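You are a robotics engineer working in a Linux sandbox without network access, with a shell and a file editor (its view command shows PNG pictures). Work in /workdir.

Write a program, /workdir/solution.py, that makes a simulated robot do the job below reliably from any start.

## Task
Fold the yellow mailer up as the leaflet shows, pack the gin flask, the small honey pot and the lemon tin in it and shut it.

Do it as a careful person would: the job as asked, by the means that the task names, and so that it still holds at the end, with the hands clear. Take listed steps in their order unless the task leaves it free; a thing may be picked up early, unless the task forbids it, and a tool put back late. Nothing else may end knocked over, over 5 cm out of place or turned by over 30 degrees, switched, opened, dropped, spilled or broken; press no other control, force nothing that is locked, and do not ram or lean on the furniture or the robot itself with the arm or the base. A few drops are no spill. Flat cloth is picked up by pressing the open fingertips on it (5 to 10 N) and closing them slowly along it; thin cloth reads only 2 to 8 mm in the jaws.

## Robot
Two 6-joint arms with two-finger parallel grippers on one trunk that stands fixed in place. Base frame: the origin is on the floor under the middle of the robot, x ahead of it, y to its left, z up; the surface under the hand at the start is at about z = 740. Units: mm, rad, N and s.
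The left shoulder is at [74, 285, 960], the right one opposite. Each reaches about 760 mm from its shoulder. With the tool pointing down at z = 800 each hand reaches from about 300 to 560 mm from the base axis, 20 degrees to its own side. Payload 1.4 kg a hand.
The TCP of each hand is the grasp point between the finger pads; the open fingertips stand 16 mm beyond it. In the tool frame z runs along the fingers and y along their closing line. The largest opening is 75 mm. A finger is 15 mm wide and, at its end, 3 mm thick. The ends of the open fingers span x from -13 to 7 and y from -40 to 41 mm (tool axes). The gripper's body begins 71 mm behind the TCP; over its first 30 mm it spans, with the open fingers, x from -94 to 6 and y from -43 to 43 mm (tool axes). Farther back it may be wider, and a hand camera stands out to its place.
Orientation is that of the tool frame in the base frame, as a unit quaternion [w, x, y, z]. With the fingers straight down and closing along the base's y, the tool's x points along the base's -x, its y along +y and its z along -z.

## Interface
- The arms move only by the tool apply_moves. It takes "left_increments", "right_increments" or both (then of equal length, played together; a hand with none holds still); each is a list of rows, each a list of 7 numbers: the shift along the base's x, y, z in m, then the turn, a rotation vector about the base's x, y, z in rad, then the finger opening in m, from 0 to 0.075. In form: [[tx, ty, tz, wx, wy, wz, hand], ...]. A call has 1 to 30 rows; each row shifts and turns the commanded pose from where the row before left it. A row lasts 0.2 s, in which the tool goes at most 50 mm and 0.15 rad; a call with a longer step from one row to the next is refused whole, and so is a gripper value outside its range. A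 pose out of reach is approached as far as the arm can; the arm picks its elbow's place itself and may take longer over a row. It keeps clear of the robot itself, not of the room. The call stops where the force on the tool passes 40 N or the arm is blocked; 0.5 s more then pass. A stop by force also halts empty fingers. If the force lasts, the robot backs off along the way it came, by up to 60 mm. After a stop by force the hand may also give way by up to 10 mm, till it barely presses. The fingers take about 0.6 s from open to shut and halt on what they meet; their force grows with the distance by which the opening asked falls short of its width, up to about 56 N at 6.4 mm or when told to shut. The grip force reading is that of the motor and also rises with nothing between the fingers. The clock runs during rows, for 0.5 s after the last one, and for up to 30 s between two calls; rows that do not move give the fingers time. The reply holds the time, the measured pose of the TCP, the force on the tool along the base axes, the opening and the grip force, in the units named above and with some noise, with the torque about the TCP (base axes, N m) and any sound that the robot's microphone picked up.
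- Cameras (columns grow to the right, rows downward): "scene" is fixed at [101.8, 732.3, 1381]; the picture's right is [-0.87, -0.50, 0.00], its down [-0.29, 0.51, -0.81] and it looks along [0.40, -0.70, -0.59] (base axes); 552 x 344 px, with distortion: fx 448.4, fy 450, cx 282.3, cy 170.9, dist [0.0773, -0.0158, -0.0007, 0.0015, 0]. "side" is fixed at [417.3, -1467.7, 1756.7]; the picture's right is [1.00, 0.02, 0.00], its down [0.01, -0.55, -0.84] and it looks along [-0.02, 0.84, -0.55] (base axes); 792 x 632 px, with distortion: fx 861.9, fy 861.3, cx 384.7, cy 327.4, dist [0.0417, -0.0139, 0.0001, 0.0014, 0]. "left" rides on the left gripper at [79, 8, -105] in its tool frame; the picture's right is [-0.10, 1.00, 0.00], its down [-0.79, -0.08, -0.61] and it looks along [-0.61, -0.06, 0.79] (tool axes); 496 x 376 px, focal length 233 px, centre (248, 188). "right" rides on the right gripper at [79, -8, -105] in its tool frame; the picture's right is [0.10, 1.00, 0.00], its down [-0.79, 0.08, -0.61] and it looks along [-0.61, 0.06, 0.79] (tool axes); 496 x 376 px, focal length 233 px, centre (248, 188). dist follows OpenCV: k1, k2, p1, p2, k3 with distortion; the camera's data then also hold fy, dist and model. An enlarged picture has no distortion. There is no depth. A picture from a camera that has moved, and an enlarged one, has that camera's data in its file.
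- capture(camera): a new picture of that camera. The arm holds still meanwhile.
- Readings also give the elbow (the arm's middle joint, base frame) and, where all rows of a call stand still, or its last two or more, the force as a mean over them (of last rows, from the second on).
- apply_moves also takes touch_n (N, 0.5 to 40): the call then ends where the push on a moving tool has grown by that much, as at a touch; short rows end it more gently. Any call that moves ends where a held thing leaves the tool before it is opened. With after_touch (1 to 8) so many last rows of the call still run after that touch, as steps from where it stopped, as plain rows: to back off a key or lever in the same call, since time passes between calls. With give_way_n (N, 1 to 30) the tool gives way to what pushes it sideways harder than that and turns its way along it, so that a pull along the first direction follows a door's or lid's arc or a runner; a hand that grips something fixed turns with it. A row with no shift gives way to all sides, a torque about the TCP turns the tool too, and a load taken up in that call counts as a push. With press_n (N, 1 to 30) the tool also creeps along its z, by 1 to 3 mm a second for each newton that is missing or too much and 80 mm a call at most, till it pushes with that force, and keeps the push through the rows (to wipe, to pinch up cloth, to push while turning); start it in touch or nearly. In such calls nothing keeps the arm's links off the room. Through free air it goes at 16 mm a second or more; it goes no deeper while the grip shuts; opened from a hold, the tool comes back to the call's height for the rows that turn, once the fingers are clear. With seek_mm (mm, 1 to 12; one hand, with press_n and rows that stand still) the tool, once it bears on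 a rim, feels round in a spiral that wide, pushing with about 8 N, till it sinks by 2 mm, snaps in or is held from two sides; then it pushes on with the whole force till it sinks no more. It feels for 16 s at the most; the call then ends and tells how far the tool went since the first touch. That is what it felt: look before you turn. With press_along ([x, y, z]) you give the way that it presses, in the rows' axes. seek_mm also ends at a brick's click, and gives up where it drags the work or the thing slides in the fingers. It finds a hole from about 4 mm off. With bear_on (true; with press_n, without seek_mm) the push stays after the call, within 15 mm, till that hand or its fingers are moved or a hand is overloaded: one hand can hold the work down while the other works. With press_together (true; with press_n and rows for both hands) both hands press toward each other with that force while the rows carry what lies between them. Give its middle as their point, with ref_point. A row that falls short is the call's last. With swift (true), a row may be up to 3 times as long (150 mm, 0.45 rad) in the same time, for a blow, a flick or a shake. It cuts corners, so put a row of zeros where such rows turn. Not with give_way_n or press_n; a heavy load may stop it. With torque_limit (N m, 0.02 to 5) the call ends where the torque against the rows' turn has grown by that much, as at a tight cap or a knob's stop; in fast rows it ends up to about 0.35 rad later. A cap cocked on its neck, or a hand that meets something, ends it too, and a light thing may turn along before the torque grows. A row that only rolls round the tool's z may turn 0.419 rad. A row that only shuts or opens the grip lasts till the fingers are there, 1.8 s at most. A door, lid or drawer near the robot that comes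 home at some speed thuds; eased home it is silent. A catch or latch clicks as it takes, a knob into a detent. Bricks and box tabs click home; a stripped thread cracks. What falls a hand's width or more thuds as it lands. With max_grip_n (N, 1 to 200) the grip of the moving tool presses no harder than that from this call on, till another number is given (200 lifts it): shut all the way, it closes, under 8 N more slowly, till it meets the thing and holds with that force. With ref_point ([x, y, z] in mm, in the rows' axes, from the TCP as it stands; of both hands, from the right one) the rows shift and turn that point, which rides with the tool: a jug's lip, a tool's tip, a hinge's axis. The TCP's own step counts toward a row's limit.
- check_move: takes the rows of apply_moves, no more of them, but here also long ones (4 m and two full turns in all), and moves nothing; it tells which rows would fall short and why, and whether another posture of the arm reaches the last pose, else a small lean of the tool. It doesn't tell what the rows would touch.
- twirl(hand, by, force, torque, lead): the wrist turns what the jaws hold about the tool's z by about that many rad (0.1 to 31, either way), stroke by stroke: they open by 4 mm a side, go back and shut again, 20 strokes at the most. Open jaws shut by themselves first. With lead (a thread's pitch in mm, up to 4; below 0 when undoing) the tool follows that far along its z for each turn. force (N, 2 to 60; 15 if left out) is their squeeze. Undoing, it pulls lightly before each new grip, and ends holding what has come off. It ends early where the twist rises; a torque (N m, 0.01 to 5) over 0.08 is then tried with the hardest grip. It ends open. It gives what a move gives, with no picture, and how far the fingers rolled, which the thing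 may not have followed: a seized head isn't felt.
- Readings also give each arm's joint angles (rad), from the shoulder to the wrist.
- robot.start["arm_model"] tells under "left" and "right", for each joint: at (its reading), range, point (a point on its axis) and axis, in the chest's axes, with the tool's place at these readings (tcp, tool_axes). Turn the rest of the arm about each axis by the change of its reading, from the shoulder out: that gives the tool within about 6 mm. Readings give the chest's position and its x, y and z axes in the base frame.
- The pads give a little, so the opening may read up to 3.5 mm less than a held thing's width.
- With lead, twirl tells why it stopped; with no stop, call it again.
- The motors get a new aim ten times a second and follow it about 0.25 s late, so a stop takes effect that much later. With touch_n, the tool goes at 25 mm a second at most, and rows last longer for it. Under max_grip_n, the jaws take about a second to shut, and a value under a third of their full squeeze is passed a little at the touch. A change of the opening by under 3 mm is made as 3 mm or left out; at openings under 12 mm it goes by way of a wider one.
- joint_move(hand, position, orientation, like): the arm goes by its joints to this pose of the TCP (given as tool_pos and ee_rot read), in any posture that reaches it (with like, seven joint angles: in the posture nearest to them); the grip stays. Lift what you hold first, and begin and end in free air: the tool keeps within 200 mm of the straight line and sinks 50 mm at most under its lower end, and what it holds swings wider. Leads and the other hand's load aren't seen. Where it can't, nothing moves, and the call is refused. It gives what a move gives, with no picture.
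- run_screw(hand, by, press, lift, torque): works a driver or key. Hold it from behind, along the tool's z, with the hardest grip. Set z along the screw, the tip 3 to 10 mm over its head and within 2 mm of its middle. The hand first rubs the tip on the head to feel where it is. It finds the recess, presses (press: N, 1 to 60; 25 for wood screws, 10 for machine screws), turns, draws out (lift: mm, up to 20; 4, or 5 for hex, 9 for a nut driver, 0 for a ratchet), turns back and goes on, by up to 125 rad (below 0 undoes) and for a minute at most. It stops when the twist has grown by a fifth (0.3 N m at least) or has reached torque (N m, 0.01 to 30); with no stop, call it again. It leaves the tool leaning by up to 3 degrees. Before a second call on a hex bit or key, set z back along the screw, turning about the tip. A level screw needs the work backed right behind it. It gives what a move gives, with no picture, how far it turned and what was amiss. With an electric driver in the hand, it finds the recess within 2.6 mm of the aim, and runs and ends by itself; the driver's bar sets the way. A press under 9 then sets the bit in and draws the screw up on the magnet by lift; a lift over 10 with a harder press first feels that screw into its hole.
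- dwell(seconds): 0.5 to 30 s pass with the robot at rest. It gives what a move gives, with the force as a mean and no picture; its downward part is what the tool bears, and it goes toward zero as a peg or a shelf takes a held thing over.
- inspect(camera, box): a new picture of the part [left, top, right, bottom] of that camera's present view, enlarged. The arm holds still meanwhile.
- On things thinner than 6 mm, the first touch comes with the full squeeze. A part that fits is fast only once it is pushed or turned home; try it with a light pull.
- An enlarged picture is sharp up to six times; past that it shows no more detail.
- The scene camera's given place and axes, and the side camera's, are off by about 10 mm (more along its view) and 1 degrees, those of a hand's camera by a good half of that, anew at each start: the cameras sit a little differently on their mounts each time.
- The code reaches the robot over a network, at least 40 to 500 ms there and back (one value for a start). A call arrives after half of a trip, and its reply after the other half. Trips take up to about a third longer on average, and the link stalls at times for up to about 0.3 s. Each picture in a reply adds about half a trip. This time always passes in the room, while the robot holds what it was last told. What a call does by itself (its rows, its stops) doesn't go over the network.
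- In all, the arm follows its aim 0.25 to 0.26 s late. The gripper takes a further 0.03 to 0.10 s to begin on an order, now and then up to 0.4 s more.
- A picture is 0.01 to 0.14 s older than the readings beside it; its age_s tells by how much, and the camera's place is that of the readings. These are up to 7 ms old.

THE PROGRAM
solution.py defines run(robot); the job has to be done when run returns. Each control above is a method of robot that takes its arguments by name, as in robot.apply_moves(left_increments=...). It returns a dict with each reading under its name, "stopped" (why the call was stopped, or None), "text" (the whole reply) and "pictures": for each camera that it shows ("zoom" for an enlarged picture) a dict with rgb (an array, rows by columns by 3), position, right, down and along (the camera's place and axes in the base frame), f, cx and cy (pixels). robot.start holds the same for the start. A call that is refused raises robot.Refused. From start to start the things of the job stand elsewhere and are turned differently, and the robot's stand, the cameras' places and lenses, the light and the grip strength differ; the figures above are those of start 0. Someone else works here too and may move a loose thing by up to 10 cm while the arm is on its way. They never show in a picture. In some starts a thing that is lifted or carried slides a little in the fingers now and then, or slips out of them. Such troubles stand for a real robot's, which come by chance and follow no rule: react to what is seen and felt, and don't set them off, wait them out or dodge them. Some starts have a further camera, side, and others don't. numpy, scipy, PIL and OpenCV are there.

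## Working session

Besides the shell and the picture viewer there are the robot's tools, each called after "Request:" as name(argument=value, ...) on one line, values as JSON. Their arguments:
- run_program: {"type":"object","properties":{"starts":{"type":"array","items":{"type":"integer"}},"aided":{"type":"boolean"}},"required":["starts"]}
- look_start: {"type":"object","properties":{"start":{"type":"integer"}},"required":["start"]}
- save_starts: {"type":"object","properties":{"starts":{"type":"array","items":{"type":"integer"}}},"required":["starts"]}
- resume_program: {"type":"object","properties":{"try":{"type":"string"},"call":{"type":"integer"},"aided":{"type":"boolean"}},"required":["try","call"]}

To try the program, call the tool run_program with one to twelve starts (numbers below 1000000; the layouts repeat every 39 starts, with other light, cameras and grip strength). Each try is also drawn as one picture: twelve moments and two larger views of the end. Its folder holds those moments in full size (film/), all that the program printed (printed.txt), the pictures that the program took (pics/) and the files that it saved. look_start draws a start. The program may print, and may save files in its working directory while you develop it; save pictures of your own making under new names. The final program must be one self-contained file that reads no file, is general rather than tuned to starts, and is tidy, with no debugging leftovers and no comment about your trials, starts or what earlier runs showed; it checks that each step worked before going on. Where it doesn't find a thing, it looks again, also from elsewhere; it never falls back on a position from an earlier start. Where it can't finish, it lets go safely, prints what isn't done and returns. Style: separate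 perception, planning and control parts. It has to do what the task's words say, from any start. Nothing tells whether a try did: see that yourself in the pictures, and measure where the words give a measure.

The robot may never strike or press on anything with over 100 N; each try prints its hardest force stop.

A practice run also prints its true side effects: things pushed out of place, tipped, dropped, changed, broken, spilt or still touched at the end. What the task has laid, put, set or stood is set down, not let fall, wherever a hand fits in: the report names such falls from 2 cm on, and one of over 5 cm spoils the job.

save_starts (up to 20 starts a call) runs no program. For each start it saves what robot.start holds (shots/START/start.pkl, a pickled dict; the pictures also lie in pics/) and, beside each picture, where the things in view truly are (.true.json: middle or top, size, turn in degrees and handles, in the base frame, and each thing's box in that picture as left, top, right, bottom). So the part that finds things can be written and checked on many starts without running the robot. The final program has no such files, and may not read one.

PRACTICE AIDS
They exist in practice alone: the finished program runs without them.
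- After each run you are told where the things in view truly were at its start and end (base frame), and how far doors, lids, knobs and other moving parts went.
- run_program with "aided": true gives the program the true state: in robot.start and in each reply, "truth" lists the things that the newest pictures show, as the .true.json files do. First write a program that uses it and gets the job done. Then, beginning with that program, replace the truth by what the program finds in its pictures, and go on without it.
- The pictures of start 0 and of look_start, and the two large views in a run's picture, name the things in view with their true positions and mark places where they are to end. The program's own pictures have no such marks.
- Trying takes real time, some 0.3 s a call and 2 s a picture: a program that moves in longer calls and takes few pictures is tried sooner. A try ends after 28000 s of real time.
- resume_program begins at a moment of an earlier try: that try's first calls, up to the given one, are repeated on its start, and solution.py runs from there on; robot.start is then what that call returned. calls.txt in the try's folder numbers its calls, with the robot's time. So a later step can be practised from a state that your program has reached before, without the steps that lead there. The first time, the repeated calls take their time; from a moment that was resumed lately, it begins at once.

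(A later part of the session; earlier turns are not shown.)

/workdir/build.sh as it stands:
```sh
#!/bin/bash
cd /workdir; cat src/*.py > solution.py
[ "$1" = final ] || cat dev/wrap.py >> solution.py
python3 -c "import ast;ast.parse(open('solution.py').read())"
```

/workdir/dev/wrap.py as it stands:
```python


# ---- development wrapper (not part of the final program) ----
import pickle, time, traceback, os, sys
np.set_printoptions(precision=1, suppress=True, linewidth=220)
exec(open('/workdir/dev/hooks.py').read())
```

```bash
cd /workdir && cat src/60_control.py
```

```text
# ======================================================================================
# Control
# ======================================================================================

class Hand:
    """The state of one arm's control. Its soft joints are led by their friction and the wanted push."""
    STIFFNESS = vec(80, 80, 80, 12, 10, 10) * 1000
    FRICTION = vec(5, 11, 9, 7.5, 7, 5.5) / 1000

    def __init__(self, side, reading):
        self.arm, self.name = ARMS[side], NAMES[side]
        self.calibration = Calibration(self.arm)
        self.lag, self.bias, self.load = self.FRICTION.copy(), np.zeros(6), None
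        self.read(reading)
        self.reset(self.width)

    def read(self, reading):
        self.joints = np.array(reading[self.name + '_joint angles'])[Arm.JOINTS]
        self.width = reading[self.name + '_width']
        self.push = np.array(reading[self.name + '_contact_force'])

    def true_joints(self):
        return self.joints + self.calibration.offsets(self.joints) - Calibration.PLAY * self.slack

    def reset(self, width):
        """Take up the arm where it is, as the robot does after a stop."""
        self.command, self.slack, self.bias = self.joints.copy(), np.zeros(6), np.zeros(6)
        self.doubt = 0.6
        self.rebase(width)

    def rebase(self, width):
        self.q = self.true_joints()
        self.goal = Goal(*self.arm.pose(self.q), width, NO_FORCE)

    def tip(self, at=NO_FORCE):
        place, turn = self.pose()
        return place + turn @ at

    def pose(self):
        return self.arm.pose(self.true_joints())

    def holds(self):
        """Whether the load is still between the fingers."""
        return self.width > self.load.thing.size[1] - 8

    def opening(self, width):
        """How far the fingers stand apart when told this width."""
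        return np.maximum(width, self.load.thing.size[1] if self.load else 0)

    def spheres(self, q, width):
        return self.arm.spheres(q, self.opening(width))

    def give(self, direction, at):
        """How many mm the hand gives way per newton along a direction."""
        levers = self.arm.levers(self.q, self.goal.place + self.goal.turn @ at)
        return ((levers @ direction) ** 2 / self.STIFFNESS).sum()

    def commands(self, path, forces):
        """Joint commands that make the arm follow these true joint angles and push with these forces."""
        slack, slacks = self.slack, []
        for step in np.diff(np.vstack([self.q, path]), axis=0):
            slack = np.clip(slack + step / 0.002, -1, 1)
            slacks.append(slack)
        torque = (self.arm.levers(path) @ forces[..., None])[..., 0]
        readings = path - self.calibration.offsets(path - self.calibration.offsets(path))
        commands = readings + (self.lag + Calibration.PLAY) * slacks + self.bias + torque / self.STIFFNESS
        return np.clip(commands, Arm.LOW + 0.015, Arm.HIGH - 0.015), slack

    def adapt(self):
        """Learn friction and sag from where a free move ended, and after a stop what the robot took for its command."""
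        error = np.clip(self.command - self.joints - self.lag * self.slack - self.bias, -0.06, 0.06)
        self.command, self.doubt = self.command - self.doubt * error, self.doubt / (1 + self.doubt)
        error = np.clip(error, -0.012, 0.012)
        self.lag = np.clip(self.lag + 0.07 * error * self.slack, 0.3 * self.FRICTION, 2.2 * self.FRICTION)
        self.bias = self.bias + 0.07 * error


class Rig:
    """Moves the two hands along checked paths and takes pictures with their cameras."""
    ROOM, GAP, SPARE, NEARER = -0.01, -2, 0, (0, 8, 14, 20)

    def __init__(self, robot):
        self.robot, self.world, self.heard, self.hiccups = robot, World(), '', 0
        self.hands, self.tries = {side: Hand(side, robot.start) for side in NAMES}, collections.Counter()
        self.caution, self.dead_ends = 0, []

    def hull(self, side):
        hand = self.hands[side]
        return hand.spheres(hand.q, hand.goal.width)

    def move(self, goals, step=25, hold=0, free=False, **options):
        """Lead the hands through their waypoints, side by side; free says that nothing is touched."""
        goals = {side: way if isinstance(way, list) else [way] for side, way in goals.items()}
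        last = {side: self.hands[side].goal for side in goals}
        rows = {side: [] for side in goals}
        for k in range(max(map(len, goals.values()))):
            ahead = {side: way[min(k, len(way) - 1)].after(last[side]) for side, way in goals.items()}
            twist = {side: vector_of(ahead[side].turn @ last[side].turn.T) for side in goals}
            count = max(max(norm(ahead[side].place - last[side].place) / step, norm(twist[side]) / 0.11,
                            norm(ahead[side].force - last[side].force) / 5, 1) for side in goals)
            share = np.linspace(0, 1, int(np.ceil(count)) + 1)[1:]
            for side, (a, b) in ((side, (last[side], ahead[side])) for side in goals):
                rows[side].append((a.place + share[:, None] * (b.place - a.place),
                                   spin(unit(twist[side]), share * norm(twist[side])) @ a.turn,
                                   np.full(len(share), b.width), a.force + share[:, None] * (b.force - a.force)))
            last = ahead
        plans = {}
        for side, parts in rows.items():
            places, turns, widths, forces = (np.concatenate(part) for part in zip(*parts))
            path, room = ARMS[side].solve(places, turns)
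            if room.min() < self.ROOM and room[room.argmin():].min() < room[0] - 1e-3 or room[-1] < self.ROOM:
                raise Infeasible(f'the {NAMES[side]} hand cannot reach')
            plans[side] = path, widths, forces
        self.check(plans)
        self.play(plans, last, hold, free, options)

    def check(self, plans):
        hulls = {side: self.hands[side].spheres(*plans[side][:2]) if side in plans else self.hull(side) for side in NAMES}
        gaps = {'the other arm': arm_gap(hulls[RIGHT], hulls[LEFT]) - 4}
        for side, (path, _, forces) in plans.items():
            commands = self.hands[side].commands(path, forces)[0]
            gaps[f'the robot with its {NAMES[side]} hand'] = body_gap(ARMS[side], commands) - self.SPARE
            gaps[f'the limit of reach of its {NAMES[side]} hand'] = 100 * (commands[:, 2] - Arm.BEND - 0.22) - self.SPARE / 2
            gaps[f'the counter with its {NAMES[side]} hand'] = counter_gap(hulls[side]) - self.SPARE
            gaps[f'a fixture with its {NAMES[side]} hand'] = clearance(hulls[side], RADII, self.world.fixtures) - 6 - self.SPARE
        for what, gap in gaps.items():
            if gap.min() < min(self.GAP, gap[0] - 1) or gap[-1] < min(self.GAP, gap[0]):
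                raise Infeasible('a move would meet ' + what)

    def router(self, side, width):
        hand = self.hands[side]
        offsets = hand.calibration.offsets(hand.q)
        return Router(hand.arm, offsets, hand.opening(width), self.world.solids(), self.hull(-side), hand.load)

    def travel(self, side, goal):
        """Bring a hand to a pose through free air, round whatever is in the way."""
        hand = self.hands[side]
        goal = replace(goal, force=NO_FORCE).after(hand.goal)
        end, room = hand.arm.solve(goal.place, goal.turn)
        router = self.router(side, goal.width)
        self.require(room > self.ROOM, f'the {hand.name} hand cannot reach', Infeasible)
        apart = clearance(hand.spheres(end, goal.width), RADII, self.world.fixtures) - 4
        self.require(router.gaps(end) > self.GAP - 4 and min(apart, body_gap(hand.arm, end - router.offsets)) > self.SPARE,
                     f'the {hand.name} hand has no room', Infeasible)
        stops = self.route(router, hand.q, end)
        if stops is None:
            raise Infeasible(f'the {hand.name} hand finds no free way')
        path = np.vstack([router.line(a, b)[1:] for a, b in zip([hand.q] + stops, stops)])
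        self.play({side: (path, np.full(len(path), goal.width), np.zeros((len(path), 3)))}, {side: goal}, 0, True, {})

    def route(self, router, start, end):
        return router.route(start, end)

    def play(self, plans, goals, hold, free, options):
        """Turn joint paths into rows and send them."""
        commands, slacks, rows = {}, {}, []
        for side, (path, widths, forces) in plans.items():
            hand = self.hands[side]
            commands[side], slacks[side] = hand.commands(path, forces)
            places, turns = hand.arm.pose(np.vstack([hand.command, commands[side]]))
            shifts = np.diff(places - TIP * turns[..., 2], axis=0) / 1000
            twists = vector_of(turns[1:] @ np.swapaxes(turns[:-1], 1, 2))
            rows.append(np.column_stack([shifts, twists, np.clip(widths, 0, OPEN) / 1000]))
        rows = np.stack(rows, 1)
        parts = np.maximum(norm(rows[..., :3]) / 0.049, norm(rows[..., 3:6]) / 0.148).max(1).astype(int) + 1
        rows[..., :6] /= parts[:, None, None]
        rows = np.concatenate([np.repeat(rows, parts, 0)] + [rows[-1:] * np.eye(7)[6]] * hold)
        for first in range(0, len(rows), 30):
            stop = self.send({side: rows[first:first + 30, k].tolist() for k, side in enumerate(plans)}, options)
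            if stop:
                return self.play(*self.remainder(stop, plans, goals, free), hold, False, options)
        self.hiccups = 0
        for side, hand in ((side, self.hands[side]) for side in plans):
            hand.command, hand.slack, hand.q, hand.goal = commands[side][-1], slacks[side], plans[side][0][-1], goals[side]
            if free:
                hand.adapt()

    def send(self, rows, options):
        """Send rows; tells what stopped them, if anything did."""
        try:
            reply = self.robot.apply_moves(**{NAMES[side] + '_increments': part for side, part in rows.items()}, **options)
        except self.robot.Refused as refusal:
            raise Setback(f'a move was refused ({refusal})') from refusal
        for hand in self.hands.values():
            hand.read(reply)
            if f'{hand.name} hand out of reach' in reply['text']:
                hand.doubt = 0.9
        self.heard += ' '.join(line for line in reply['text'].split('\n') if line.startswith('heard'))
        return reply['stopped']

    def remainder(self, stop, plans, goals, free):
        """What is left of a move that was stopped.

        It goes on where card only snapped out of the jaws, and more gently where a wanted push came out too hard.
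        """
        snapped = 'held thing' in stop and not any(hand.load for hand in self.hands.values())
        pushing = not free and any(norm(goals.get(side, hand.goal).force) > 4 for side, hand in self.hands.items())
        pressed = pushing and ('force' in stop or 'blocked' in stop)
        count, share = max(len(path) for path, _, _ in plans.values()), 0.7 if pressed else 1
        plans, goals = dict(plans), dict(goals)
        for side, hand in self.hands.items():
            q, goal = hand.q, goals.get(side, hand.goal)
            hand.reset(goal.width)
            if side not in plans:
                q, goal = (hand.q, replace(hand.goal, force=goal.force)) if pressed else (q, goal)
                plans[side] = [np.array([part] * count) for part in (q, goal.width, goal.force)]
            goals[side] = replace(goal, force=share * goal.force)
        self.hiccups += 1
        if self.hiccups > 3 - pressed or not (snapped or pressed):
            raise Setback(stop.split(' (the readings')[0])
        done = sum(norm(plans[side][0] - hand.q) for side, hand in self.hands.items()).argmin()
        return {side: (path[done:], widths[done:], share * forces[done:]) for side, (path, widths, forces) in plans.items()}, goals

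    def settle(self, side, tolerance=1.8):
        """Repeat the last free waypoint until the hand stands on it."""
        hand = self.hands[side]
        for _ in range(3):
            error = norm(hand.tip() - hand.goal.place)
            if error < tolerance:
                return
            if error > 25:
                raise Setback(f'the {hand.name} hand is held up')
            hand.q, hand.doubt = hand.true_joints(), max(hand.doubt, 0.4 * (error > 4))
            self.move({side: Goal()}, free=True)

    def view(self, side, picture=None):
        """What a hand's camera sees now."""
        hand, other = self.hands[side], self.hands[-side]
        picture = picture or self.robot.capture(camera=hand.name)['pictures'][hand.name]
        q = other.true_joints()
        joints = other.arm.chain(q)[2]
        limbs = np.vstack([np.linspace(joints[k], joints[k + 1], 7) for k in (1, 2)])
        spheres = [np.c_[other.arm.spheres(q, other.width), RADII], np.insert(limbs, 3, 45, 1)]
        if hand.load:
            spheres.append(hand.load.spheres(*hand.pose()))
        return View(picture, hand.calibration, hand.slack, hand.width, np.vstack(spheres))

    def look(self, side, unsure, shift=3., free=False):
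        """Bring what is known of the mailer up to date; unsure gives the creases that may be far off.

        A free hand that sees the mailer well refines its calibration too.
        """
        mailer, hand, view = self.world.mailer, self.hands[side], self.view(side)
        doubt = {**doubts(mailer, shift), **unsure}
        fit = Fit(mailer, doubt, [view])
        enough = min(0.35 * fit.expected, 20 + 0.16 * fit.expected)
        self.require(fit.found > enough or fit.expected < 25, 'the mailer is not as expected')
        if free and fit.quality > 0.7 and fit.found > 40:
            before = hand.true_joints()
            fit = Fit(mailer, doubt, [view], learn=True)
            fit.teach()
            hand.q = hand.q + hand.true_joints() - before
            hand.goal = Goal(*hand.arm.pose(hand.q)).after(hand.goal)
        self.world.mailer = fit.mailer

    def choose(self, side, options):
        """See which of these sets of crease angles the mailer has."""
        mailer = self.world.mailer
        self.expect(mailer.bent(options[explained(mailer, options, [self.view(side)]).argmax()]))

    def pose(self, side):
        """Where a hand truly is."""
        return self.hands[side].pose()

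    def expect(self, mailer):
        self.world.mailer = mailer

    def confirm(self, condition):
        return condition

    def require(self, condition, complaint, kind=Setback):
        if not (condition if kind is Infeasible else self.confirm(condition)):
            raise kind(complaint)

    def spot(self, side, name):
        """Look closely at a thing that a hand is about to take; tells how far it is from where it was."""
        world, view = self.world, self.view(side)
        thing, colours = world.things.pop(name), Colours(view, world)
        found = polish(thing, [colours])
        if norm(found.foot - thing.foot) > 8 or colours.match(found)[0] < 0.5:
            found = find_things(world.unpacked(), [view], world).get(name)
        moved = norm(found.foot - thing.foot) if found else np.inf
        self.require(moved < (140 if found and colours.frames(found) else 20), f'the {name} is not where it was')
        world.things[name] = found
        return moved

    def keep_clear(self, side, goals, blocks, fingers=True):
        """Make sure that at these waypoints the arm touches none of the blocks, with its fingers or apart from them."""
        hand = self.hands[side]
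        goals = [goal.after(hand.goal) for goal in goals]
        q, _ = hand.arm.solve(np.array([goal.place for goal in goals]), np.array([goal.turn for goal in goals]))
        parts = fingers | ~FINGER
        gaps = clearance(hand.spheres(q, [goal.width for goal in goals])[:, parts], RADII[parts], blocks)
        self.require(gaps.min() > self.GAP + self.SPARE / 3, 'the hand has no room', Infeasible)


class Rehearsal(Rig):
    """Goes through a skill without moving, to learn whether it can be done and what room it takes.

    Margins are wider for a pose that the mailer has yet to be slid to.
    """
    MARGINS, NEARER = ((0.035, 3), (0.05, 6), (0.07, 10)), (0, 10)

    def __init__(self, rig, pose=None, things=(), caution=2):
        world = rig.world
        self.world = replace(world, mailer=world.mailer.at(*(world.mailer.pose if pose is None else pose)), packed=dict(world.packed),
                             things={name: thing for name, thing in world.things.items() if name in things})
        self.hands, self.heard, self.trace = {side: copy.copy(hand) for side, hand in rig.hands.items()}, '', []
        self.ROOM, self.SPARE = self.MARGINS[rig.caution % 3 if pose is None else caution]
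        self.expect(self.world.mailer)
        for side, hand in self.hands.items() if pose is not None else ():
            hand.goal = resting(side)
            hand.q = hand.arm.solve(hand.goal.place, hand.goal.turn)[0]

    def passes(self, skill):
        try:
            skill(self)
        except Infeasible:
            return False
        return True

    def swept(self):
        """Spheres round all that came low over the counter: x, y, z, radius."""
        parts = [np.insert(part.rim(), 3, 8, 1) if isinstance(part, Mailer) else part for part in self.trace]
        spheres = np.vstack(parts)
        return spheres[spheres[:, 2] - spheres[:, 3] < TABLE + 60]

    def route(self, router, start, end):
        return [end]

    def travel(self, side, goal):
        count = len(self.trace)
        super().travel(side, goal)
        self.trace[count] = self.trace[count][-len(RADII):]

    def play(self, plans, goals, hold, free, options):
        for side, (path, widths, _) in plans.items():
            hand = self.hands[side]
            hand.q, hand.goal = path[-1], goals[side]
            centres = hand.spheres(path, widths).reshape(-1, 3)
            self.trace.append(np.column_stack([centres, np.tile(RADII, len(path))]))

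    def expect(self, mailer):
        self.world.mailer = mailer
        self.trace.append(mailer)

    def pose(self, side):
        return self.hands[side].goal.place, self.hands[side].goal.turn

    def settle(self, side, tolerance=None):
        pass

    def look(self, side, unsure, shift=None, free=None):
        pass

    def spot(self, side, name):
        return 0

    def confirm(self, condition):
        return True


class Stance:
    """One hand at one end of the mailer.

    Skills are written in the mailer's frame, for its right end. A stance mirrors them to the
    left end, and with flip from front to back.
    """

    def __init__(self, rig, side, end=None, flip=1):
        self.rig, self.side, self.end, self.flip, self.hand = rig, side, end or side, flip, rig.hands[side]
        self.handed = vec(1, self.end * flip, 1)

    @property
    def frame(self):
        return self.rig.world.mailer.turn * [self.end, self.flip, 1]

    @property
    def now(self):
        """The hand's last waypoint."""
        goal, frame = self.hand.goal, self.frame
        return Goal((goal.place - self.rig.world.mailer.centre) @ frame, frame.T @ goal.turn * self.handed, goal.width)

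    def lag(self):
        """The way from the hand to its last waypoint."""
        return (self.hand.goal.place - self.rig.pose(self.side)[0]) @ self.frame

    def outward(self, goal):
        """A waypoint of this stance in the base frame."""
        frame, centre = self.frame, self.rig.world.mailer.centre
        maps = dict(place=lambda v: centre + frame @ v, turn=lambda v: frame @ v * self.handed,
                    force=lambda v: frame @ v, at=lambda v: v * self.handed)
        return replace(goal, **{key: f(getattr(goal, key)) for key, f in maps.items() if getattr(goal, key) is not None})

    def crease(self, name):
        if self.flip < 0:
            name = name.replace('front', 'back') if 'front' in name else name.replace('back', 'front')
        return name if name in PANELS else name + ENDS[self.end]

    def angle(self, name):
        return self.rig.world.mailer.angles[self.crease(name)]

    def expect(self, angles):
        self.rig.expect(self.rig.world.mailer.bent({self.crease(name): angle for name, angle in angles.items()}))

    def look(self, unsure=(), shift=3., free=False):
        self.rig.look(self.side, {self.crease(name): doubt for name, doubt in dict(unsure).items()}, shift, free)

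    def choose(self, *options):
        self.rig.choose(self.side, [{self.crease(name): angle for name, angle in option.items()} for option in options])

    def move(self, *goals, **options):
        self.rig.move({self.side: [self.outward(goal) for goal in goals]}, **options)

    def travel(self, goal):
        self.rig.travel(self.side, self.outward(goal))

    def approach(self, aim, unsure=(), shift=3., exact=True):
        """Travel to the waypoint that aim() gives and look; if exact, stand where it then is."""
        self.stand_off(self.travel, aim())
        self.look(unsure, shift, free=True)
        if exact:
            self.stand_off(partial(self.move, free=True), aim())
            self.rig.settle(self.side)

    def stand_off(self, go, goal):
        """Go to a waypoint short of the work; where there is no room for that, stand a little nearer to it."""
        for nearer in self.rig.NEARER[:-1]:
            with contextlib.suppress(Infeasible):
                return go(goal.back(-nearer))
        return go(goal.back(-self.rig.NEARER[-1]))

    def pinch(self, low, high, what):
        """Shut the fingers and make sure by their opening that they hold something."""
        self.move(Goal(width=0), hold=3, max_grip_n=200)
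        self.rig.require(low < self.hand.width < high, f'the fingers missed {what}')

    def release(self, width, distance):
        self.move(Goal(width=width, force=NO_FORCE), hold=2)
        self.stand_off(self.move, self.now.back(distance))

    def keep_clear(self, goals, panels, fingers=True):
        blocks = [block for block in self.rig.world.mailer.blocks() if block.name.startswith(panels)]
        self.rig.keep_clear(self.side, [self.outward(goal) for goal in goals], blocks, fingers)

    def follow(self, steps, force=0., most=16., within=np.inf):
        """Push through waypoints, each with its direction, as hard as it takes to keep up with them.

        The last one is repeated a few times while the hand is not within so many mm of it.
        """
        for count, (goal, direction) in enumerate(steps + steps[-1:] * 3, 1):
            self.move(replace(goal, force=force * direction), step=6)
            force = np.clip(force + 0.8 * self.shortfall(goal, direction), 0, most)
            if count >= len(steps) and self.lag() @ direction < within:
                break
        return force

    def shortfall(self, goal, direction):
        """How much more push along a direction it would have taken to get to this waypoint."""
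        at = NO_FORCE if goal.at is None else goal.at * self.handed
        lag = (self.outward(goal).place - self.hand.tip(at)) @ self.frame @ direction
        return lag / self.hand.give(self.frame @ direction, at)


def together(rig, moves, **options):
    """Move both hands at once; moves gives the waypoints for each stance."""
    rig.move({stance.side: [stance.outward(goal) for goal in goals] for stance, goals in moves.items()}, **options)
```

```bash
cd /workdir && sed -n 1,22p runs/167_start230/log.txt | cut -c1-200
```

```text
RESUME /workdir/runs/164_start230/s711.pkl 0.0020
711 DO shut_lid s=1 s=42 t=14 0.2s
  714 v0 look pinch_wing r q0.70/159 d[3.1 0.5 1.5] tip[0. 0. 0.] err[2.7 0.  1.7] 
  723 v1 look pinch_wing l q0.47/157 d[ 1.3 -1.6 -0.6] tip[0. 0. 0.] err[ 4.1 -1.5  0.9] 
PRINT Setback while trying to shut the lid: the right hand cannot reach.
   at ['shut_lid:2636', 'grip_tuck:2582', 'approach:1839', 'stand_off:1850'] front=90 back=90 lid=-12 tuck=31 feR=90 beR=90 oR=90 tR=83 iR=96 wR=91 feL=90 beL=90 oL=90 tL=82 iL=97 wL=93
 738 v3 STOCK q0.97 [381.  25. -91.] err[-0.4 -0.3 -0. ]  | lid=-11 tuck=31 wR=91 wL=93 flask[-16.  22.  12.]y1 pot[-33. -26.  18.] tin[ 49. -11.  10.]
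738 DO shut_lid s=1 s=42 t=14 0.3s
  741 v4 look pinch_wing r q0.50/157 d[ 3.8 -0.5  1. ] tip[0. 0. 0.] err[ 3.5 -0.8  1.1] 
  750 v5 look pinch_wing l q0.59/159 d[ 0.4 -1.4 -0.2] tip[0. 0. 0.] err[ 4.  -2.1  0.9] 
PRINT Setback while trying to shut the lid: the right hand cannot reach.
   at ['shut_lid:2636', 'grip_tuck:2582', 'approach:1839', 'stand_off:1850'] front=90 back=90 lid=-11 tuck=31 feR=90 beR=90 oR=90 tR=83 iR=96 wR=91 feL=90 beL=90 oL=90 tL=82 iL=97 wL=94
 766 v7 STOCK q0.97 [381.  25. -91.] err[-1.  -0.3  0.3]  | lid=-11 tuck=31 wR=91 wL=93 flask[-16.  22.  12.]y2 pot[-34. -27.  18.] tin[ 50. -11.  10.]
766 DO shut_lid s=1 s=42 t=7 0.3s
  769 v8 look pinch_wing r q0.51/158 d[ 3.8 -0.4  1.1] tip[0. 0. 0.] err[ 2.8 -0.7  1.4] 
  778 v9 look pinch_wing l q0.58/158 d[ 0.5 -0.9 -0.3] tip[0. 0. 0.] err[ 4.3 -1.6  0.6] 
PRINT Setback while trying to shut the lid: the right hand cannot reach.
   at ['shut_lid:2636', 'grip_tuck:2582', 'approach:1839', 'stand_off:1850'] front=90 back=90 lid=-11 tuck=31 feR=90 beR=90 oR=90 tR=83 iR=96 wR=91 feL=90 beL=90 oL=90 tL=82 iL=97 wL=94
 791 v11 STOCK q0.96 [381.  24. -92.] err[-0.3 -0.4  0.1]  | lid=-11 tuck=31 wR=91 wL=94 flask[-15.  22.  12.]y2 pot[-33. -26.  18.] tin[ 50. -10.  10.]
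791 DO slide_by_side s=-1 e=-1 p=46 p=[ 382.  -75. -100.] 12.7s
  795 v12 look pinch_side l q0.65/227 d[-0.  -1.5 -1. ] tip[0. 0. 0.] err[-0.3 -1.9 -0.9] 
  802 v13 look drag l q0.64/139 d[-4.   0.3 -0.1] tip[0. 0. 0.] err[ 3.6 -2.8 -1.3] 
```

```bash
cd /workdir && ./build.sh final && wc -l solution.py && awk 'length>135' solution.py | wc -l && python3 -m pyflakes solution.py 2>/dev/null | head; grep -n "open(\|pickle\|truth\|/workdir" solution.py | head; rm -rf /tmp/src168; cp -r src /tmp/src168; cp solution.py /tmp/final168.py
```

```text
2911 solution.py
0
```

Request:
run_program(starts=[242,243,244,245,246,247,248,249,250,251,252,308], aided=false)

```text
start 242: the program ran to its end; ended at 1667 s after 730 calls; force stops 0; side effects: none; picture: runs/168_start242/film.png
truly, at the start (base frame, mm): yellow mailer middle [417.0, -54.0, 741.0], turned -100.0 degrees; gin flask middle [462.0, 353.0, 751.0], turned -76.0 degrees; yellow mailer inside top [421.0, -54.0, 743.0], turned -100.0 degrees; small honey pot middle [307.0, -256.0, 756.0], turned -70.0 degrees; lemon tin middle [510.0, -301.0, 749.0], turned 97.0 degrees; yellow mailer right wall top middle [391.0, -206.0, 741.0], turned to 0.0 degrees (shut 90.0, open 0.0); yellow mailer right inner wall middle [386.0, -238.0, 741.0], turned to 0.0 degrees (shut 90.0, open 0.0); yellow mailer right outer wall middle [397.0, -174.0, 741.0], turned to -0.0 degrees (shut 90.0, open 0.0); yellow mailer left front ear middle [356.0, 72.0, 741.0], turned to -0.0 degrees (shut 90.0, open 0.0); yellow mailer right front ear middle [318.0, -152.0, 741.0], turned to -0.0 degrees (shut 90.0, open 0.0); yellow mailer right back ear middle [479.0, -179.0, 741.0], turned to 0.0 degrees (shut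 90.0, open 0.0); yellow mailer left wall top middle [443.0, 99.0, 741.0], turned to 0.0 degrees (shut 90.0, open 0.0); yellow mailer left outer wall middle [438.0, 67.0, 741.0], turned to -0.0 degrees (shut 90.0, open 0.0); yellow mailer left inner wall middle [449.0, 130.0, 741.0], turned to 0.0 degrees (shut 90.0, open 0.0); yellow mailer front wall middle [336.0, -40.0, 741.0], turned to 0.0 degrees (shut 90.0, open 0.0); yellow mailer back wall middle [499.0, -68.0, 741.0], turned to -0.0 degrees (shut 90.0, open 0.0)
truly, at the end (base frame, mm): yellow mailer middle [409.0, 1.0, 741.0], turned -90.0 degrees; gin flask middle [432.0, 14.0, 754.0], turned 180.0 degrees; yellow mailer inside top [413.0, 1.0, 743.0], turned -90.0 degrees; small honey pot middle [384.0, 36.0, 759.0], turned -83.0 degrees; yellow mailer left wall top middle [410.0, 91.0, 800.0], turned to 79.8 degrees (shut 90.0, open 0.0); yellow mailer right wall top middle [408.0, -90.0, 800.0], turned to 81.6 degrees (shut 90.0, open 0.0); yellow mailer left front ear middle [379.0, 91.0, 769.0], turned to 89.5 degrees (shut 90.0, open 0.0); yellow mailer right front ear middle [378.0, -89.0, 769.0], turned to 89.5 degrees (shut 90.0, open 0.0); yellow mailer left lid wing middle [411.0, 82.0, 776.0], turned to 92.3 degrees (shut 90.0, open 0.0); yellow mailer left outer wall middle [410.0, 94.0, 771.0], turned to 89.6 degrees (shut 90.0, open 0.0); yellow mailer left inner wall middle [410.0, 87.0, 772.0], turned to 99.4 degrees (shut 90.0, open 0.0); yellow mailer right lid wing middle [409.0, -80.0, 776.0], turned to 92.6 degrees (shut 90.0, open 0.0); yellow mailer right outer wall middle [408.0, -93.0, 771.0], turned to 89.6 degrees (shut 90.0, open 0.0); yellow mailer right inner wall middle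 [408.0, -86.0, 772.0], turned to 97.6 degrees (shut 90.0, open 0.0); yellow mailer left back ear middle [440.0, 90.0, 769.0], turned to 89.5 degrees (shut 90.0, open 0.0); yellow mailer right back ear middle [438.0, -90.0, 769.0], turned to 89.5 degrees (shut 90.0, open 0.0)
truly, parts that move: yellow mailer right wall top turns from 90 (shut) to 0 (open) degrees: 0 at the start, 0 to 99.2 on the way, 81.6 at the end; yellow mailer right inner wall turns from 90 (shut) to 0 (open) degrees: 0 at the start, 0 to 111 on the way, 97.6 at the end; yellow mailer right outer wall turns from 90 (shut) to 0 (open) degrees: -0 at the start, -0.1 to 90.6 on the way, 89.6 at the end; yellow mailer left front ear turns from 90 (shut) to 0 (open) degrees: -0 at the start, -0 to 172 on the way, 89.5 at the end; yellow mailer right front ear turns from 90 (shut) to 0 (open) degrees: -0 at the start, -0 to 172 on the way, 89.5 at the end; yellow mailer right back ear turns from 90 (shut) to 0 (open) degrees: 0 at the start, 0 to 172 on the way, 89.5 at the end; yellow mailer left wall top turns from 90 (shut) to 0 (open) degrees: 0 at the start, 0 to 99.5 on the way, 79.8 at the end; yellow mailer left outer wall turns from 90 (shut) to 0 (open) degrees: -0 at the start, -0 to 90.5 on the way, 89.6 at the end
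Setback while trying to lock the first side: the mailer is not as expected.
Setback while trying to lock the first side: the mailer is not as expected.
Setback while trying to pack the pot: the pot does not get down to the floor of the mailer.
The mailer is folded, packed and shut.

start 243: the program ran to its end; ended at 1587 s after 631 calls; force stops 0; side effects: none; picture: runs/168_start243/film.png
truly, at the start (base frame, mm): yellow mailer middle [410.0, 96.0, 741.0], turned -109.0 degrees; gin flask middle [415.0, 417.0, 751.0], turned 67.0 degrees; yellow mailer inside top [414.0, 95.0, 743.0], turned -109.0 degrees; small honey pot middle [317.0, -305.0, 756.0], turned -50.0 degrees; lemon tin middle [332.0, -223.0, 749.0], turned 72.0 degrees; yellow mailer right inner wall middle [349.0, -80.0, 741.0], turned to 0.0 degrees (shut 90.0, open 0.0); yellow mailer left front ear middle [370.0, 230.0, 741.0], turned to -0.0 degrees (shut 90.0, open 0.0); yellow mailer right wall top middle [359.0, -50.0, 741.0], turned to 0.0 degrees (shut 90.0, open 0.0); yellow mailer front wall middle [332.0, 123.0, 741.0], turned to 0.0 degrees (shut 90.0, open 0.0); yellow mailer right outer wall middle [370.0, -20.0, 741.0], turned to -0.0 degrees (shut 90.0, open 0.0); yellow mailer left outer wall middle [450.0, 212.0, 741.0], turned to -0.0 degrees (shut 90.0, open 0.0); yellow mailer right front ear middle [296.0, 15.0, 741.0], turned to -0.0 degrees (shut 90.0, open 0.0); yellow mailer left wall top middle [461.0, 242.0, 741.0], turned to 0.0 degrees (shut 90.0, open 0.0); yellow mailer right back ear middle [450.0, -38.0, 741.0], turned to 0.0 degrees (shut 90.0, open 0.0); yellow mailer left inner wall middle [471.0, 272.0, 741.0], turned to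 0.0 degrees (shut 90.0, open 0.0); yellow mailer left back ear middle [524.0, 177.0, 741.0], turned to 0.0 degrees (shut 90.0, open 0.0)
truly, at the end (base frame, mm): yellow mailer middle [416.0, 10.0, 741.0], turned -92.0 degrees; gin flask middle [438.0, -5.0, 754.0], turned -3.0 degrees; yellow mailer inside top [420.0, 10.0, 743.0], turned -92.0 degrees; small honey pot middle [389.0, -28.0, 759.0], turned -98.0 degrees; lemon tin middle [406.0, 60.0, 752.0], turned 56.0 degrees; yellow mailer left wall top middle [419.0, 100.0, 800.0], turned to 82.0 degrees (shut 90.0, open 0.0); yellow mailer right wall top middle [414.0, -80.0, 800.0], turned to 79.9 degrees (shut 90.0, open 0.0); yellow mailer left front ear middle [388.0, 101.0, 769.0], turned to 89.5 degrees (shut 90.0, open 0.0); yellow mailer right front ear middle [383.0, -79.0, 769.0], turned to 89.5 degrees (shut 90.0, open 0.0); yellow mailer left lid wing middle [419.0, 91.0, 776.0], turned to 92.8 degrees (shut 90.0, open 0.0); yellow mailer left outer wall middle [419.0, 103.0, 771.0], turned to 89.6 degrees (shut 90.0, open 0.0); yellow mailer right lid wing middle [415.0, -71.0, 776.0], turned to 92.3 degrees (shut 90.0, open 0.0); yellow mailer right outer wall middle [414.0, -84.0, 771.0], turned to 89.6 degrees (shut 90.0, open 0.0); yellow mailer left inner wall middle [419.0, 96.0, 772.0], turned to 97.2 degrees (shut 90.0, open 0.0); yellow mailer right inner wall middle [414.0, -77.0, 772.0], turned to 99.3 degrees (shut 90.0, open 0.0); yellow mailer right back ear middle [444.0, -81.0, 769.0], turned to 89.5 degrees (shut 90.0, open 0.0)
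truly, parts that move: yellow mailer right inner wall turns from 90 (shut) to 0 (open) degrees: 0 at the start, 0 to 112.7 on the way, 99.3 at the end; yellow mailer left front ear turns from 90 (shut) to 0 (open) degrees: -0 at the start, -0 to 172 on the way, 89.5 at the end; yellow mailer right wall top turns from 90 (shut) to 0 (open) degrees: 0 at the start, 0 to 95.8 on the way, 79.9 at the end; yellow mailer front wall turns from 90 (shut) to 0 (open) degrees: 0 at the start, -0.3 to 92.5 on the way, 89.2 at the end; yellow mailer right outer wall turns from 90 (shut) to 0 (open) degrees: -0 at the start, -0 to 90.6 on the way, 89.6 at the end; yellow mailer left outer wall turns from 90 (shut) to 0 (open) degrees: -0 at the start, -0 to 90.5 on the way, 89.6 at the end; yellow mailer right front ear turns from 90 (shut) to 0 (open) degrees: -0 at the start, -0 to 172 on the way, 89.5 at the end; yellow mailer left wall top turns from 90 (shut) to 0 (open) degrees: 0 at the start, 0 to 98.6 on the way, 82 at the end
The mailer is folded, packed and shut.

start 244: the program ran to its end; ended at 1545 s after 678 calls; force stops 0; side effects: none; picture: runs/168_start244/film.png
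truly, at the start (base frame, mm): yellow mailer middle [360.0, 49.0, 741.0], turned -114.0 degrees; gin flask middle [317.0, 467.0, 751.0], turned 25.0 degrees; yellow mailer inside top [364.0, 48.0, 743.0], turned -114.0 degrees; small honey pot middle [427.0, -210.0, 756.0], turned 176.0 degrees; lemon tin middle [404.0, -285.0, 749.0], turned -103.0 degrees; yellow mailer left front ear middle [333.0, 187.0, 741.0], turned to -0.0 degrees (shut 90.0, open 0.0); yellow mailer right inner wall middle [283.0, -121.0, 741.0], turned to 0.0 degrees (shut 90.0, open 0.0); yellow mailer right wall top middle [296.0, -92.0, 741.0], turned to 0.0 degrees (shut 90.0, open 0.0); yellow mailer right outer wall middle [310.0, -62.0, 741.0], turned to -0.0 degrees (shut 90.0, open 0.0); yellow mailer right back ear middle [388.0, -88.0, 741.0], turned to 0.0 degrees (shut 90.0, open 0.0); yellow mailer left outer wall middle [411.0, 161.0, 741.0], turned to -0.0 degrees (shut 90.0, open 0.0); yellow mailer left wall top middle [424.0, 190.0, 741.0], turned to 0.0 degrees (shut 90.0, open 0.0); yellow mailer left inner wall middle [437.0, 219.0, 741.0], turned to 0.0 degrees (shut 90.0, open 0.0); yellow mailer right front ear middle [239.0, -20.0, 741.0], turned to -0.0 degrees (shut 90.0, open 0.0); yellow mailer front wall middle [285.0, 83.0, 741.0], turned to 0.0 degrees (shut 90.0, open 0.0); yellow mailer right lid wing middle [468.0, -113.0, 741.0], turned to 0.0 degrees (shut 90.0, open 0.0)
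truly, at the end (base frame, mm): yellow mailer middle [430.0, -9.0, 741.0], turned -93.0 degrees; gin flask middle [454.0, 3.0, 754.0], turned 176.0 degrees; yellow mailer inside top [434.0, -9.0, 743.0], turned -93.0 degrees; small honey pot middle [407.0, 31.0, 759.0], turned 158.0 degrees; lemon tin middle [414.0, -56.0, 752.0], turned -119.0 degrees; yellow mailer right wall top middle [424.0, -99.0, 800.0], turned to 82.1 degrees (shut 90.0, open 0.0); yellow mailer left wall top middle [435.0, 81.0, 800.0], turned to 79.8 degrees (shut 90.0, open 0.0); yellow mailer left front ear middle [405.0, 83.0, 769.0], turned to 89.5 degrees (shut 90.0, open 0.0); yellow mailer right front ear middle [394.0, -97.0, 769.0], turned to 89.5 degrees (shut 90.0, open 0.0); yellow mailer right lid wing middle [426.0, -90.0, 776.0], turned to 92.4 degrees (shut 90.0, open 0.0); yellow mailer right outer wall middle [424.0, -102.0, 771.0], turned to 89.6 degrees (shut 90.0, open 0.0); yellow mailer right inner wall middle [425.0, -95.0, 772.0], turned to 97.2 degrees (shut 90.0, open 0.0); yellow mailer left lid wing middle [435.0, 72.0, 776.0], turned to 93.3 degrees (shut 90.0, open 0.0); yellow mailer left outer wall middle [435.0, 85.0, 771.0], turned to 89.6 degrees (shut 90.0, open 0.0); yellow mailer left inner wall middle [435.0, 78.0, 772.0], turned to 99.4 degrees (shut 90.0, open 0.0); yellow mailer right back ear middle [454.0, -100.0, 769.0], turned to 89.5 degrees (shut 90.0, open 0.0)
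truly, parts that move: yellow mailer left front ear turns from 90 (shut) to 0 (open) degrees: -0 at the start, -0 to 172 on the way, 89.5 at the end; yellow mailer right inner wall turns from 90 (shut) to 0 (open) degrees: 0 at the start, 0 to 105.1 on the way, 97.2 at the end; yellow mailer right wall top turns from 90 (shut) to 0 (open) degrees: 0 at the start, 0 to 95.4 on the way, 82.1 at the end; yellow mailer right outer wall turns from 90 (shut) to 0 (open) degrees: -0 at the start, -0 to 90.6 on the way, 89.6 at the end; yellow mailer right back ear turns from 90 (shut) to 0 (open) degrees: 0 at the start, 0 to 172 on the way, 89.5 at the end; yellow mailer left outer wall turns from 90 (shut) to 0 (open) degrees: -0 at the start, -0 to 90.5 on the way, 89.6 at the end; yellow mailer left wall top turns from 90 (shut) to 0 (open) degrees: 0 at the start, 0 to 98.5 on the way, 79.8 at the end; yellow mailer left inner wall turns from 90 (shut) to 0 (open) degrees: 0 at the start, -1.3 to 113.2 on the way, 99.4 at the end
The mailer is folded, packed and shut.

start 245: the program ran to its end; ended at 1571 s after 703 calls; force stops 0; side effects: none; picture: runs/168_start245/film.png
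truly, at the start (base frame, mm): yellow mailer middle [362.0, -7.0, 741.0], turned -117.0 degrees; gin flask middle [366.0, 239.0, 751.0], turned -101.0 degrees; yellow mailer inside top [366.0, -9.0, 743.0], turned -117.0 degrees; small honey pot middle [551.0, -395.0, 756.0], turned 159.0 degrees; lemon tin middle [415.0, -273.0, 749.0], turned 69.0 degrees; yellow mailer front wall middle [288.0, 30.0, 741.0], turned to 0.0 degrees (shut 90.0, open 0.0); yellow mailer left front ear middle [340.0, 131.0, 741.0], turned to -0.0 degrees (shut 90.0, open 0.0); yellow mailer right front ear middle [238.0, -72.0, 741.0], turned to -0.0 degrees (shut 90.0, open 0.0); yellow mailer left outer wall middle [417.0, 102.0, 741.0], turned to -0.0 degrees (shut 90.0, open 0.0); yellow mailer right outer wall middle [307.0, -117.0, 741.0], turned to -0.0 degrees (shut 90.0, open 0.0); yellow mailer left wall top middle [431.0, 131.0, 741.0], turned to 0.0 degrees (shut 90.0, open 0.0); yellow mailer back wall middle [436.0, -44.0, 741.0], turned to -0.0 degrees (shut 90.0, open 0.0); yellow mailer right wall top middle [293.0, -146.0, 741.0], turned to 0.0 degrees (shut 90.0, open 0.0); yellow mailer left inner wall middle [446.0, 160.0, 741.0], turned to 0.0 degrees (shut 90.0, open 0.0); yellow mailer left back ear middle [486.0, 58.0, 741.0], turned to 0.0 degrees (shut 90.0, open 0.0); yellow mailer right inner wall middle [278.0, -174.0, 741.0], turned to 0.0 degrees (shut 90.0, open 0.0)
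truly, at the end (base frame, mm): yellow mailer middle [408.0, -11.0, 741.0], turned -90.0 degrees; gin flask middle [431.0, 2.0, 754.0], turned 180.0 degrees; yellow mailer inside top [412.0, -11.0, 743.0], turned -90.0 degrees; small honey pot middle [382.0, 22.0, 759.0], turned 145.0 degrees; lemon tin middle [395.0, -64.0, 752.0], turned 54.0 degrees; yellow mailer left wall top middle [408.0, 79.0, 800.0], turned to 82.0 degrees (shut 90.0, open 0.0); yellow mailer right wall top middle [408.0, -101.0, 800.0], turned to 81.1 degrees (shut 90.0, open 0.0); yellow mailer right front ear middle [378.0, -101.0, 769.0], turned to 89.5 degrees (shut 90.0, open 0.0); yellow mailer left front ear middle [377.0, 79.0, 769.0], turned to 89.5 degrees (shut 90.0, open 0.0); yellow mailer right lid wing middle [409.0, -93.0, 776.0], turned to 91.7 degrees (shut 90.0, open 0.0); yellow mailer left outer wall middle [408.0, 82.0, 771.0], turned to 89.6 degrees (shut 90.0, open 0.0); yellow mailer left lid wing middle [409.0, 69.0, 776.0], turned to 93.6 degrees (shut 90.0, open 0.0); yellow mailer right outer wall middle [408.0, -105.0, 771.0], turned to 89.6 degrees (shut 90.0, open 0.0); yellow mailer left inner wall middle [408.0, 75.0, 772.0], turned to 97.2 degrees (shut 90.0, open 0.0); yellow mailer right inner wall middle [408.0, -98.0, 772.0], turned to 98.1 degrees (shut 90.0, open 0.0); yellow mailer left back ear middle [438.0, 79.0, 769.0], turned to 89.5 degrees (shut 90.0, open 0.0)
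truly, parts that move: yellow mailer front wall turns from 90 (shut) to 0 (open) degrees: 0 at the start, 0 to 92.5 on the way, 89.2 at the end; yellow mailer left front ear turns from 90 (shut) to 0 (open) degrees: -0 at the start, -0 to 172 on the way, 89.5 at the end; yellow mailer right front ear turns from 90 (shut) to 0 (open) degrees: -0 at the start, -0 to 172 on the way, 89.5 at the end; yellow mailer left outer wall turns from 90 (shut) to 0 (open) degrees: -0 at the start, -0 to 90.5 on the way, 89.6 at the end; yellow mailer right outer wall turns from 90 (shut) to 0 (open) degrees: -0 at the start, -0 to 90.5 on the way, 89.6 at the end; yellow mailer left wall top turns from 90 (shut) to 0 (open) degrees: 0 at the start, 0 to 98.8 on the way, 82 at the end; yellow mailer back wall turns from 90 (shut) to 0 (open) degrees: -0 at the start, -0 to 91.3 on the way, 91.2 at the end; yellow mailer right wall top turns from 90 (shut) to 0 (open) degrees: 0 at the start, 0 to 99 on the way, 81.1 at the end
The mailer is folded, packed and shut.

start 246: the program ran to its end; ended at 1445 s after 627 calls; force stops 0; side effects: none; picture: runs/168_start246/film.png
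truly, at the start (base frame, mm): yellow mailer middle [394.0, 69.0, 741.0], turned -101.0 degrees; gin flask middle [431.0, 491.0, 751.0], turned -18.0 degrees; yellow mailer inside top [398.0, 69.0, 743.0], turned -101.0 degrees; small honey pot middle [466.0, -341.0, 756.0], turned 50.0 degrees; lemon tin middle [426.0, -219.0, 749.0], turned -16.0 degrees; yellow mailer right wall top middle [366.0, -83.0, 741.0], turned to 0.0 degrees (shut 90.0, open 0.0); yellow mailer left front ear middle [335.0, 196.0, 741.0], turned to -0.0 degrees (shut 90.0, open 0.0); yellow mailer right inner wall middle [360.0, -114.0, 741.0], turned to 0.0 degrees (shut 90.0, open 0.0); yellow mailer right outer wall middle [372.0, -51.0, 741.0], turned to -0.0 degrees (shut 90.0, open 0.0); yellow mailer right front ear middle [293.0, -27.0, 741.0], turned to -0.0 degrees (shut 90.0, open 0.0); yellow mailer left outer wall middle [417.0, 190.0, 741.0], turned to -0.0 degrees (shut 90.0, open 0.0); yellow mailer left wall top middle [423.0, 222.0, 741.0], turned to 0.0 degrees (shut 90.0, open 0.0); yellow mailer front wall middle [313.0, 85.0, 741.0], turned to -0.0 degrees (shut 90.0, open 0.0); yellow mailer left inner wall middle [429.0, 253.0, 741.0], turned to 0.0 degrees (shut 90.0, open 0.0); yellow mailer left back ear middle [495.0, 166.0, 741.0], turned to 0.0 degrees (shut 90.0, open 0.0); yellow mailer right back ear middle [453.0, -57.0, 741.0], turned to 0.0 degrees (shut 90.0, open 0.0)
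truly, at the end (base frame, mm): yellow mailer middle [403.0, -12.0, 741.0], turned -92.0 degrees; gin flask middle [426.0, 1.0, 754.0], turned 179.0 degrees; yellow mailer inside top [407.0, -13.0, 743.0], turned -92.0 degrees; small honey pot middle [379.0, 24.0, 759.0], turned 36.0 degrees; lemon tin middle [387.0, -56.0, 752.0], turned -30.0 degrees; yellow mailer left wall top middle [405.0, 78.0, 800.0], turned to 80.7 degrees (shut 90.0, open 0.0); yellow mailer right wall top middle [400.0, -103.0, 800.0], turned to 82.0 degrees (shut 90.0, open 0.0); yellow mailer left front ear middle [375.0, 78.0, 769.0], turned to 89.5 degrees (shut 90.0, open 0.0); yellow mailer right front ear middle [370.0, -102.0, 769.0], turned to 89.5 degrees (shut 90.0, open 0.0); yellow mailer left lid wing middle [406.0, 69.0, 776.0], turned to 92.5 degrees (shut 90.0, open 0.0); yellow mailer left outer wall middle [406.0, 81.0, 771.0], turned to 89.6 degrees (shut 90.0, open 0.0); yellow mailer left inner wall middle [405.0, 74.0, 772.0], turned to 98.5 degrees (shut 90.0, open 0.0); yellow mailer right lid wing middle [401.0, -94.0, 776.0], turned to 91.1 degrees (shut 90.0, open 0.0); yellow mailer right outer wall middle [400.0, -106.0, 771.0], turned to 89.6 degrees (shut 90.0, open 0.0); yellow mailer right inner wall middle [400.0, -99.0, 772.0], turned to 97.3 degrees (shut 90.0, open 0.0); yellow mailer left back ear middle [435.0, 77.0, 769.0], turned to 89.5 degrees (shut 90.0, open 0.0)
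truly, parts that move: yellow mailer right wall top turns from 90 (shut) to 0 (open) degrees: 0 at the start, 0 to 98.7 on the way, 82 at the end; yellow mailer left front ear turns from 90 (shut) to 0 (open) degrees: -0 at the start, -0 to 172 on the way, 89.5 at the end; yellow mailer right inner wall turns from 90 (shut) to 0 (open) degrees: 0 at the start, 0 to 106.7 on the way, 97.3 at the end; yellow mailer right outer wall turns from 90 (shut) to 0 (open) degrees: -0 at the start, -0 to 90.5 on the way, 89.6 at the end; yellow mailer right front ear turns from 90 (shut) to 0 (open) degrees: -0 at the start, -0 to 172 on the way, 89.5 at the end; yellow mailer left outer wall turns from 90 (shut) to 0 (open) degrees: -0 at the start, -0 to 90.5 on the way, 89.6 at the end; yellow mailer left wall top turns from 90 (shut) to 0 (open) degrees: 0 at the start, 0 to 99.2 on the way, 80.7 at the end; yellow mailer front wall turns from 90 (shut) to 0 (open) degrees: -0 at the start, -0 to 92.5 on the way, 89.3 at the end
The mailer is folded, packed and shut.

start 247: the program ran to its end; ended at 1585 s after 650 calls; force stops 0; side effects: none; picture: runs/168_start247/film.png
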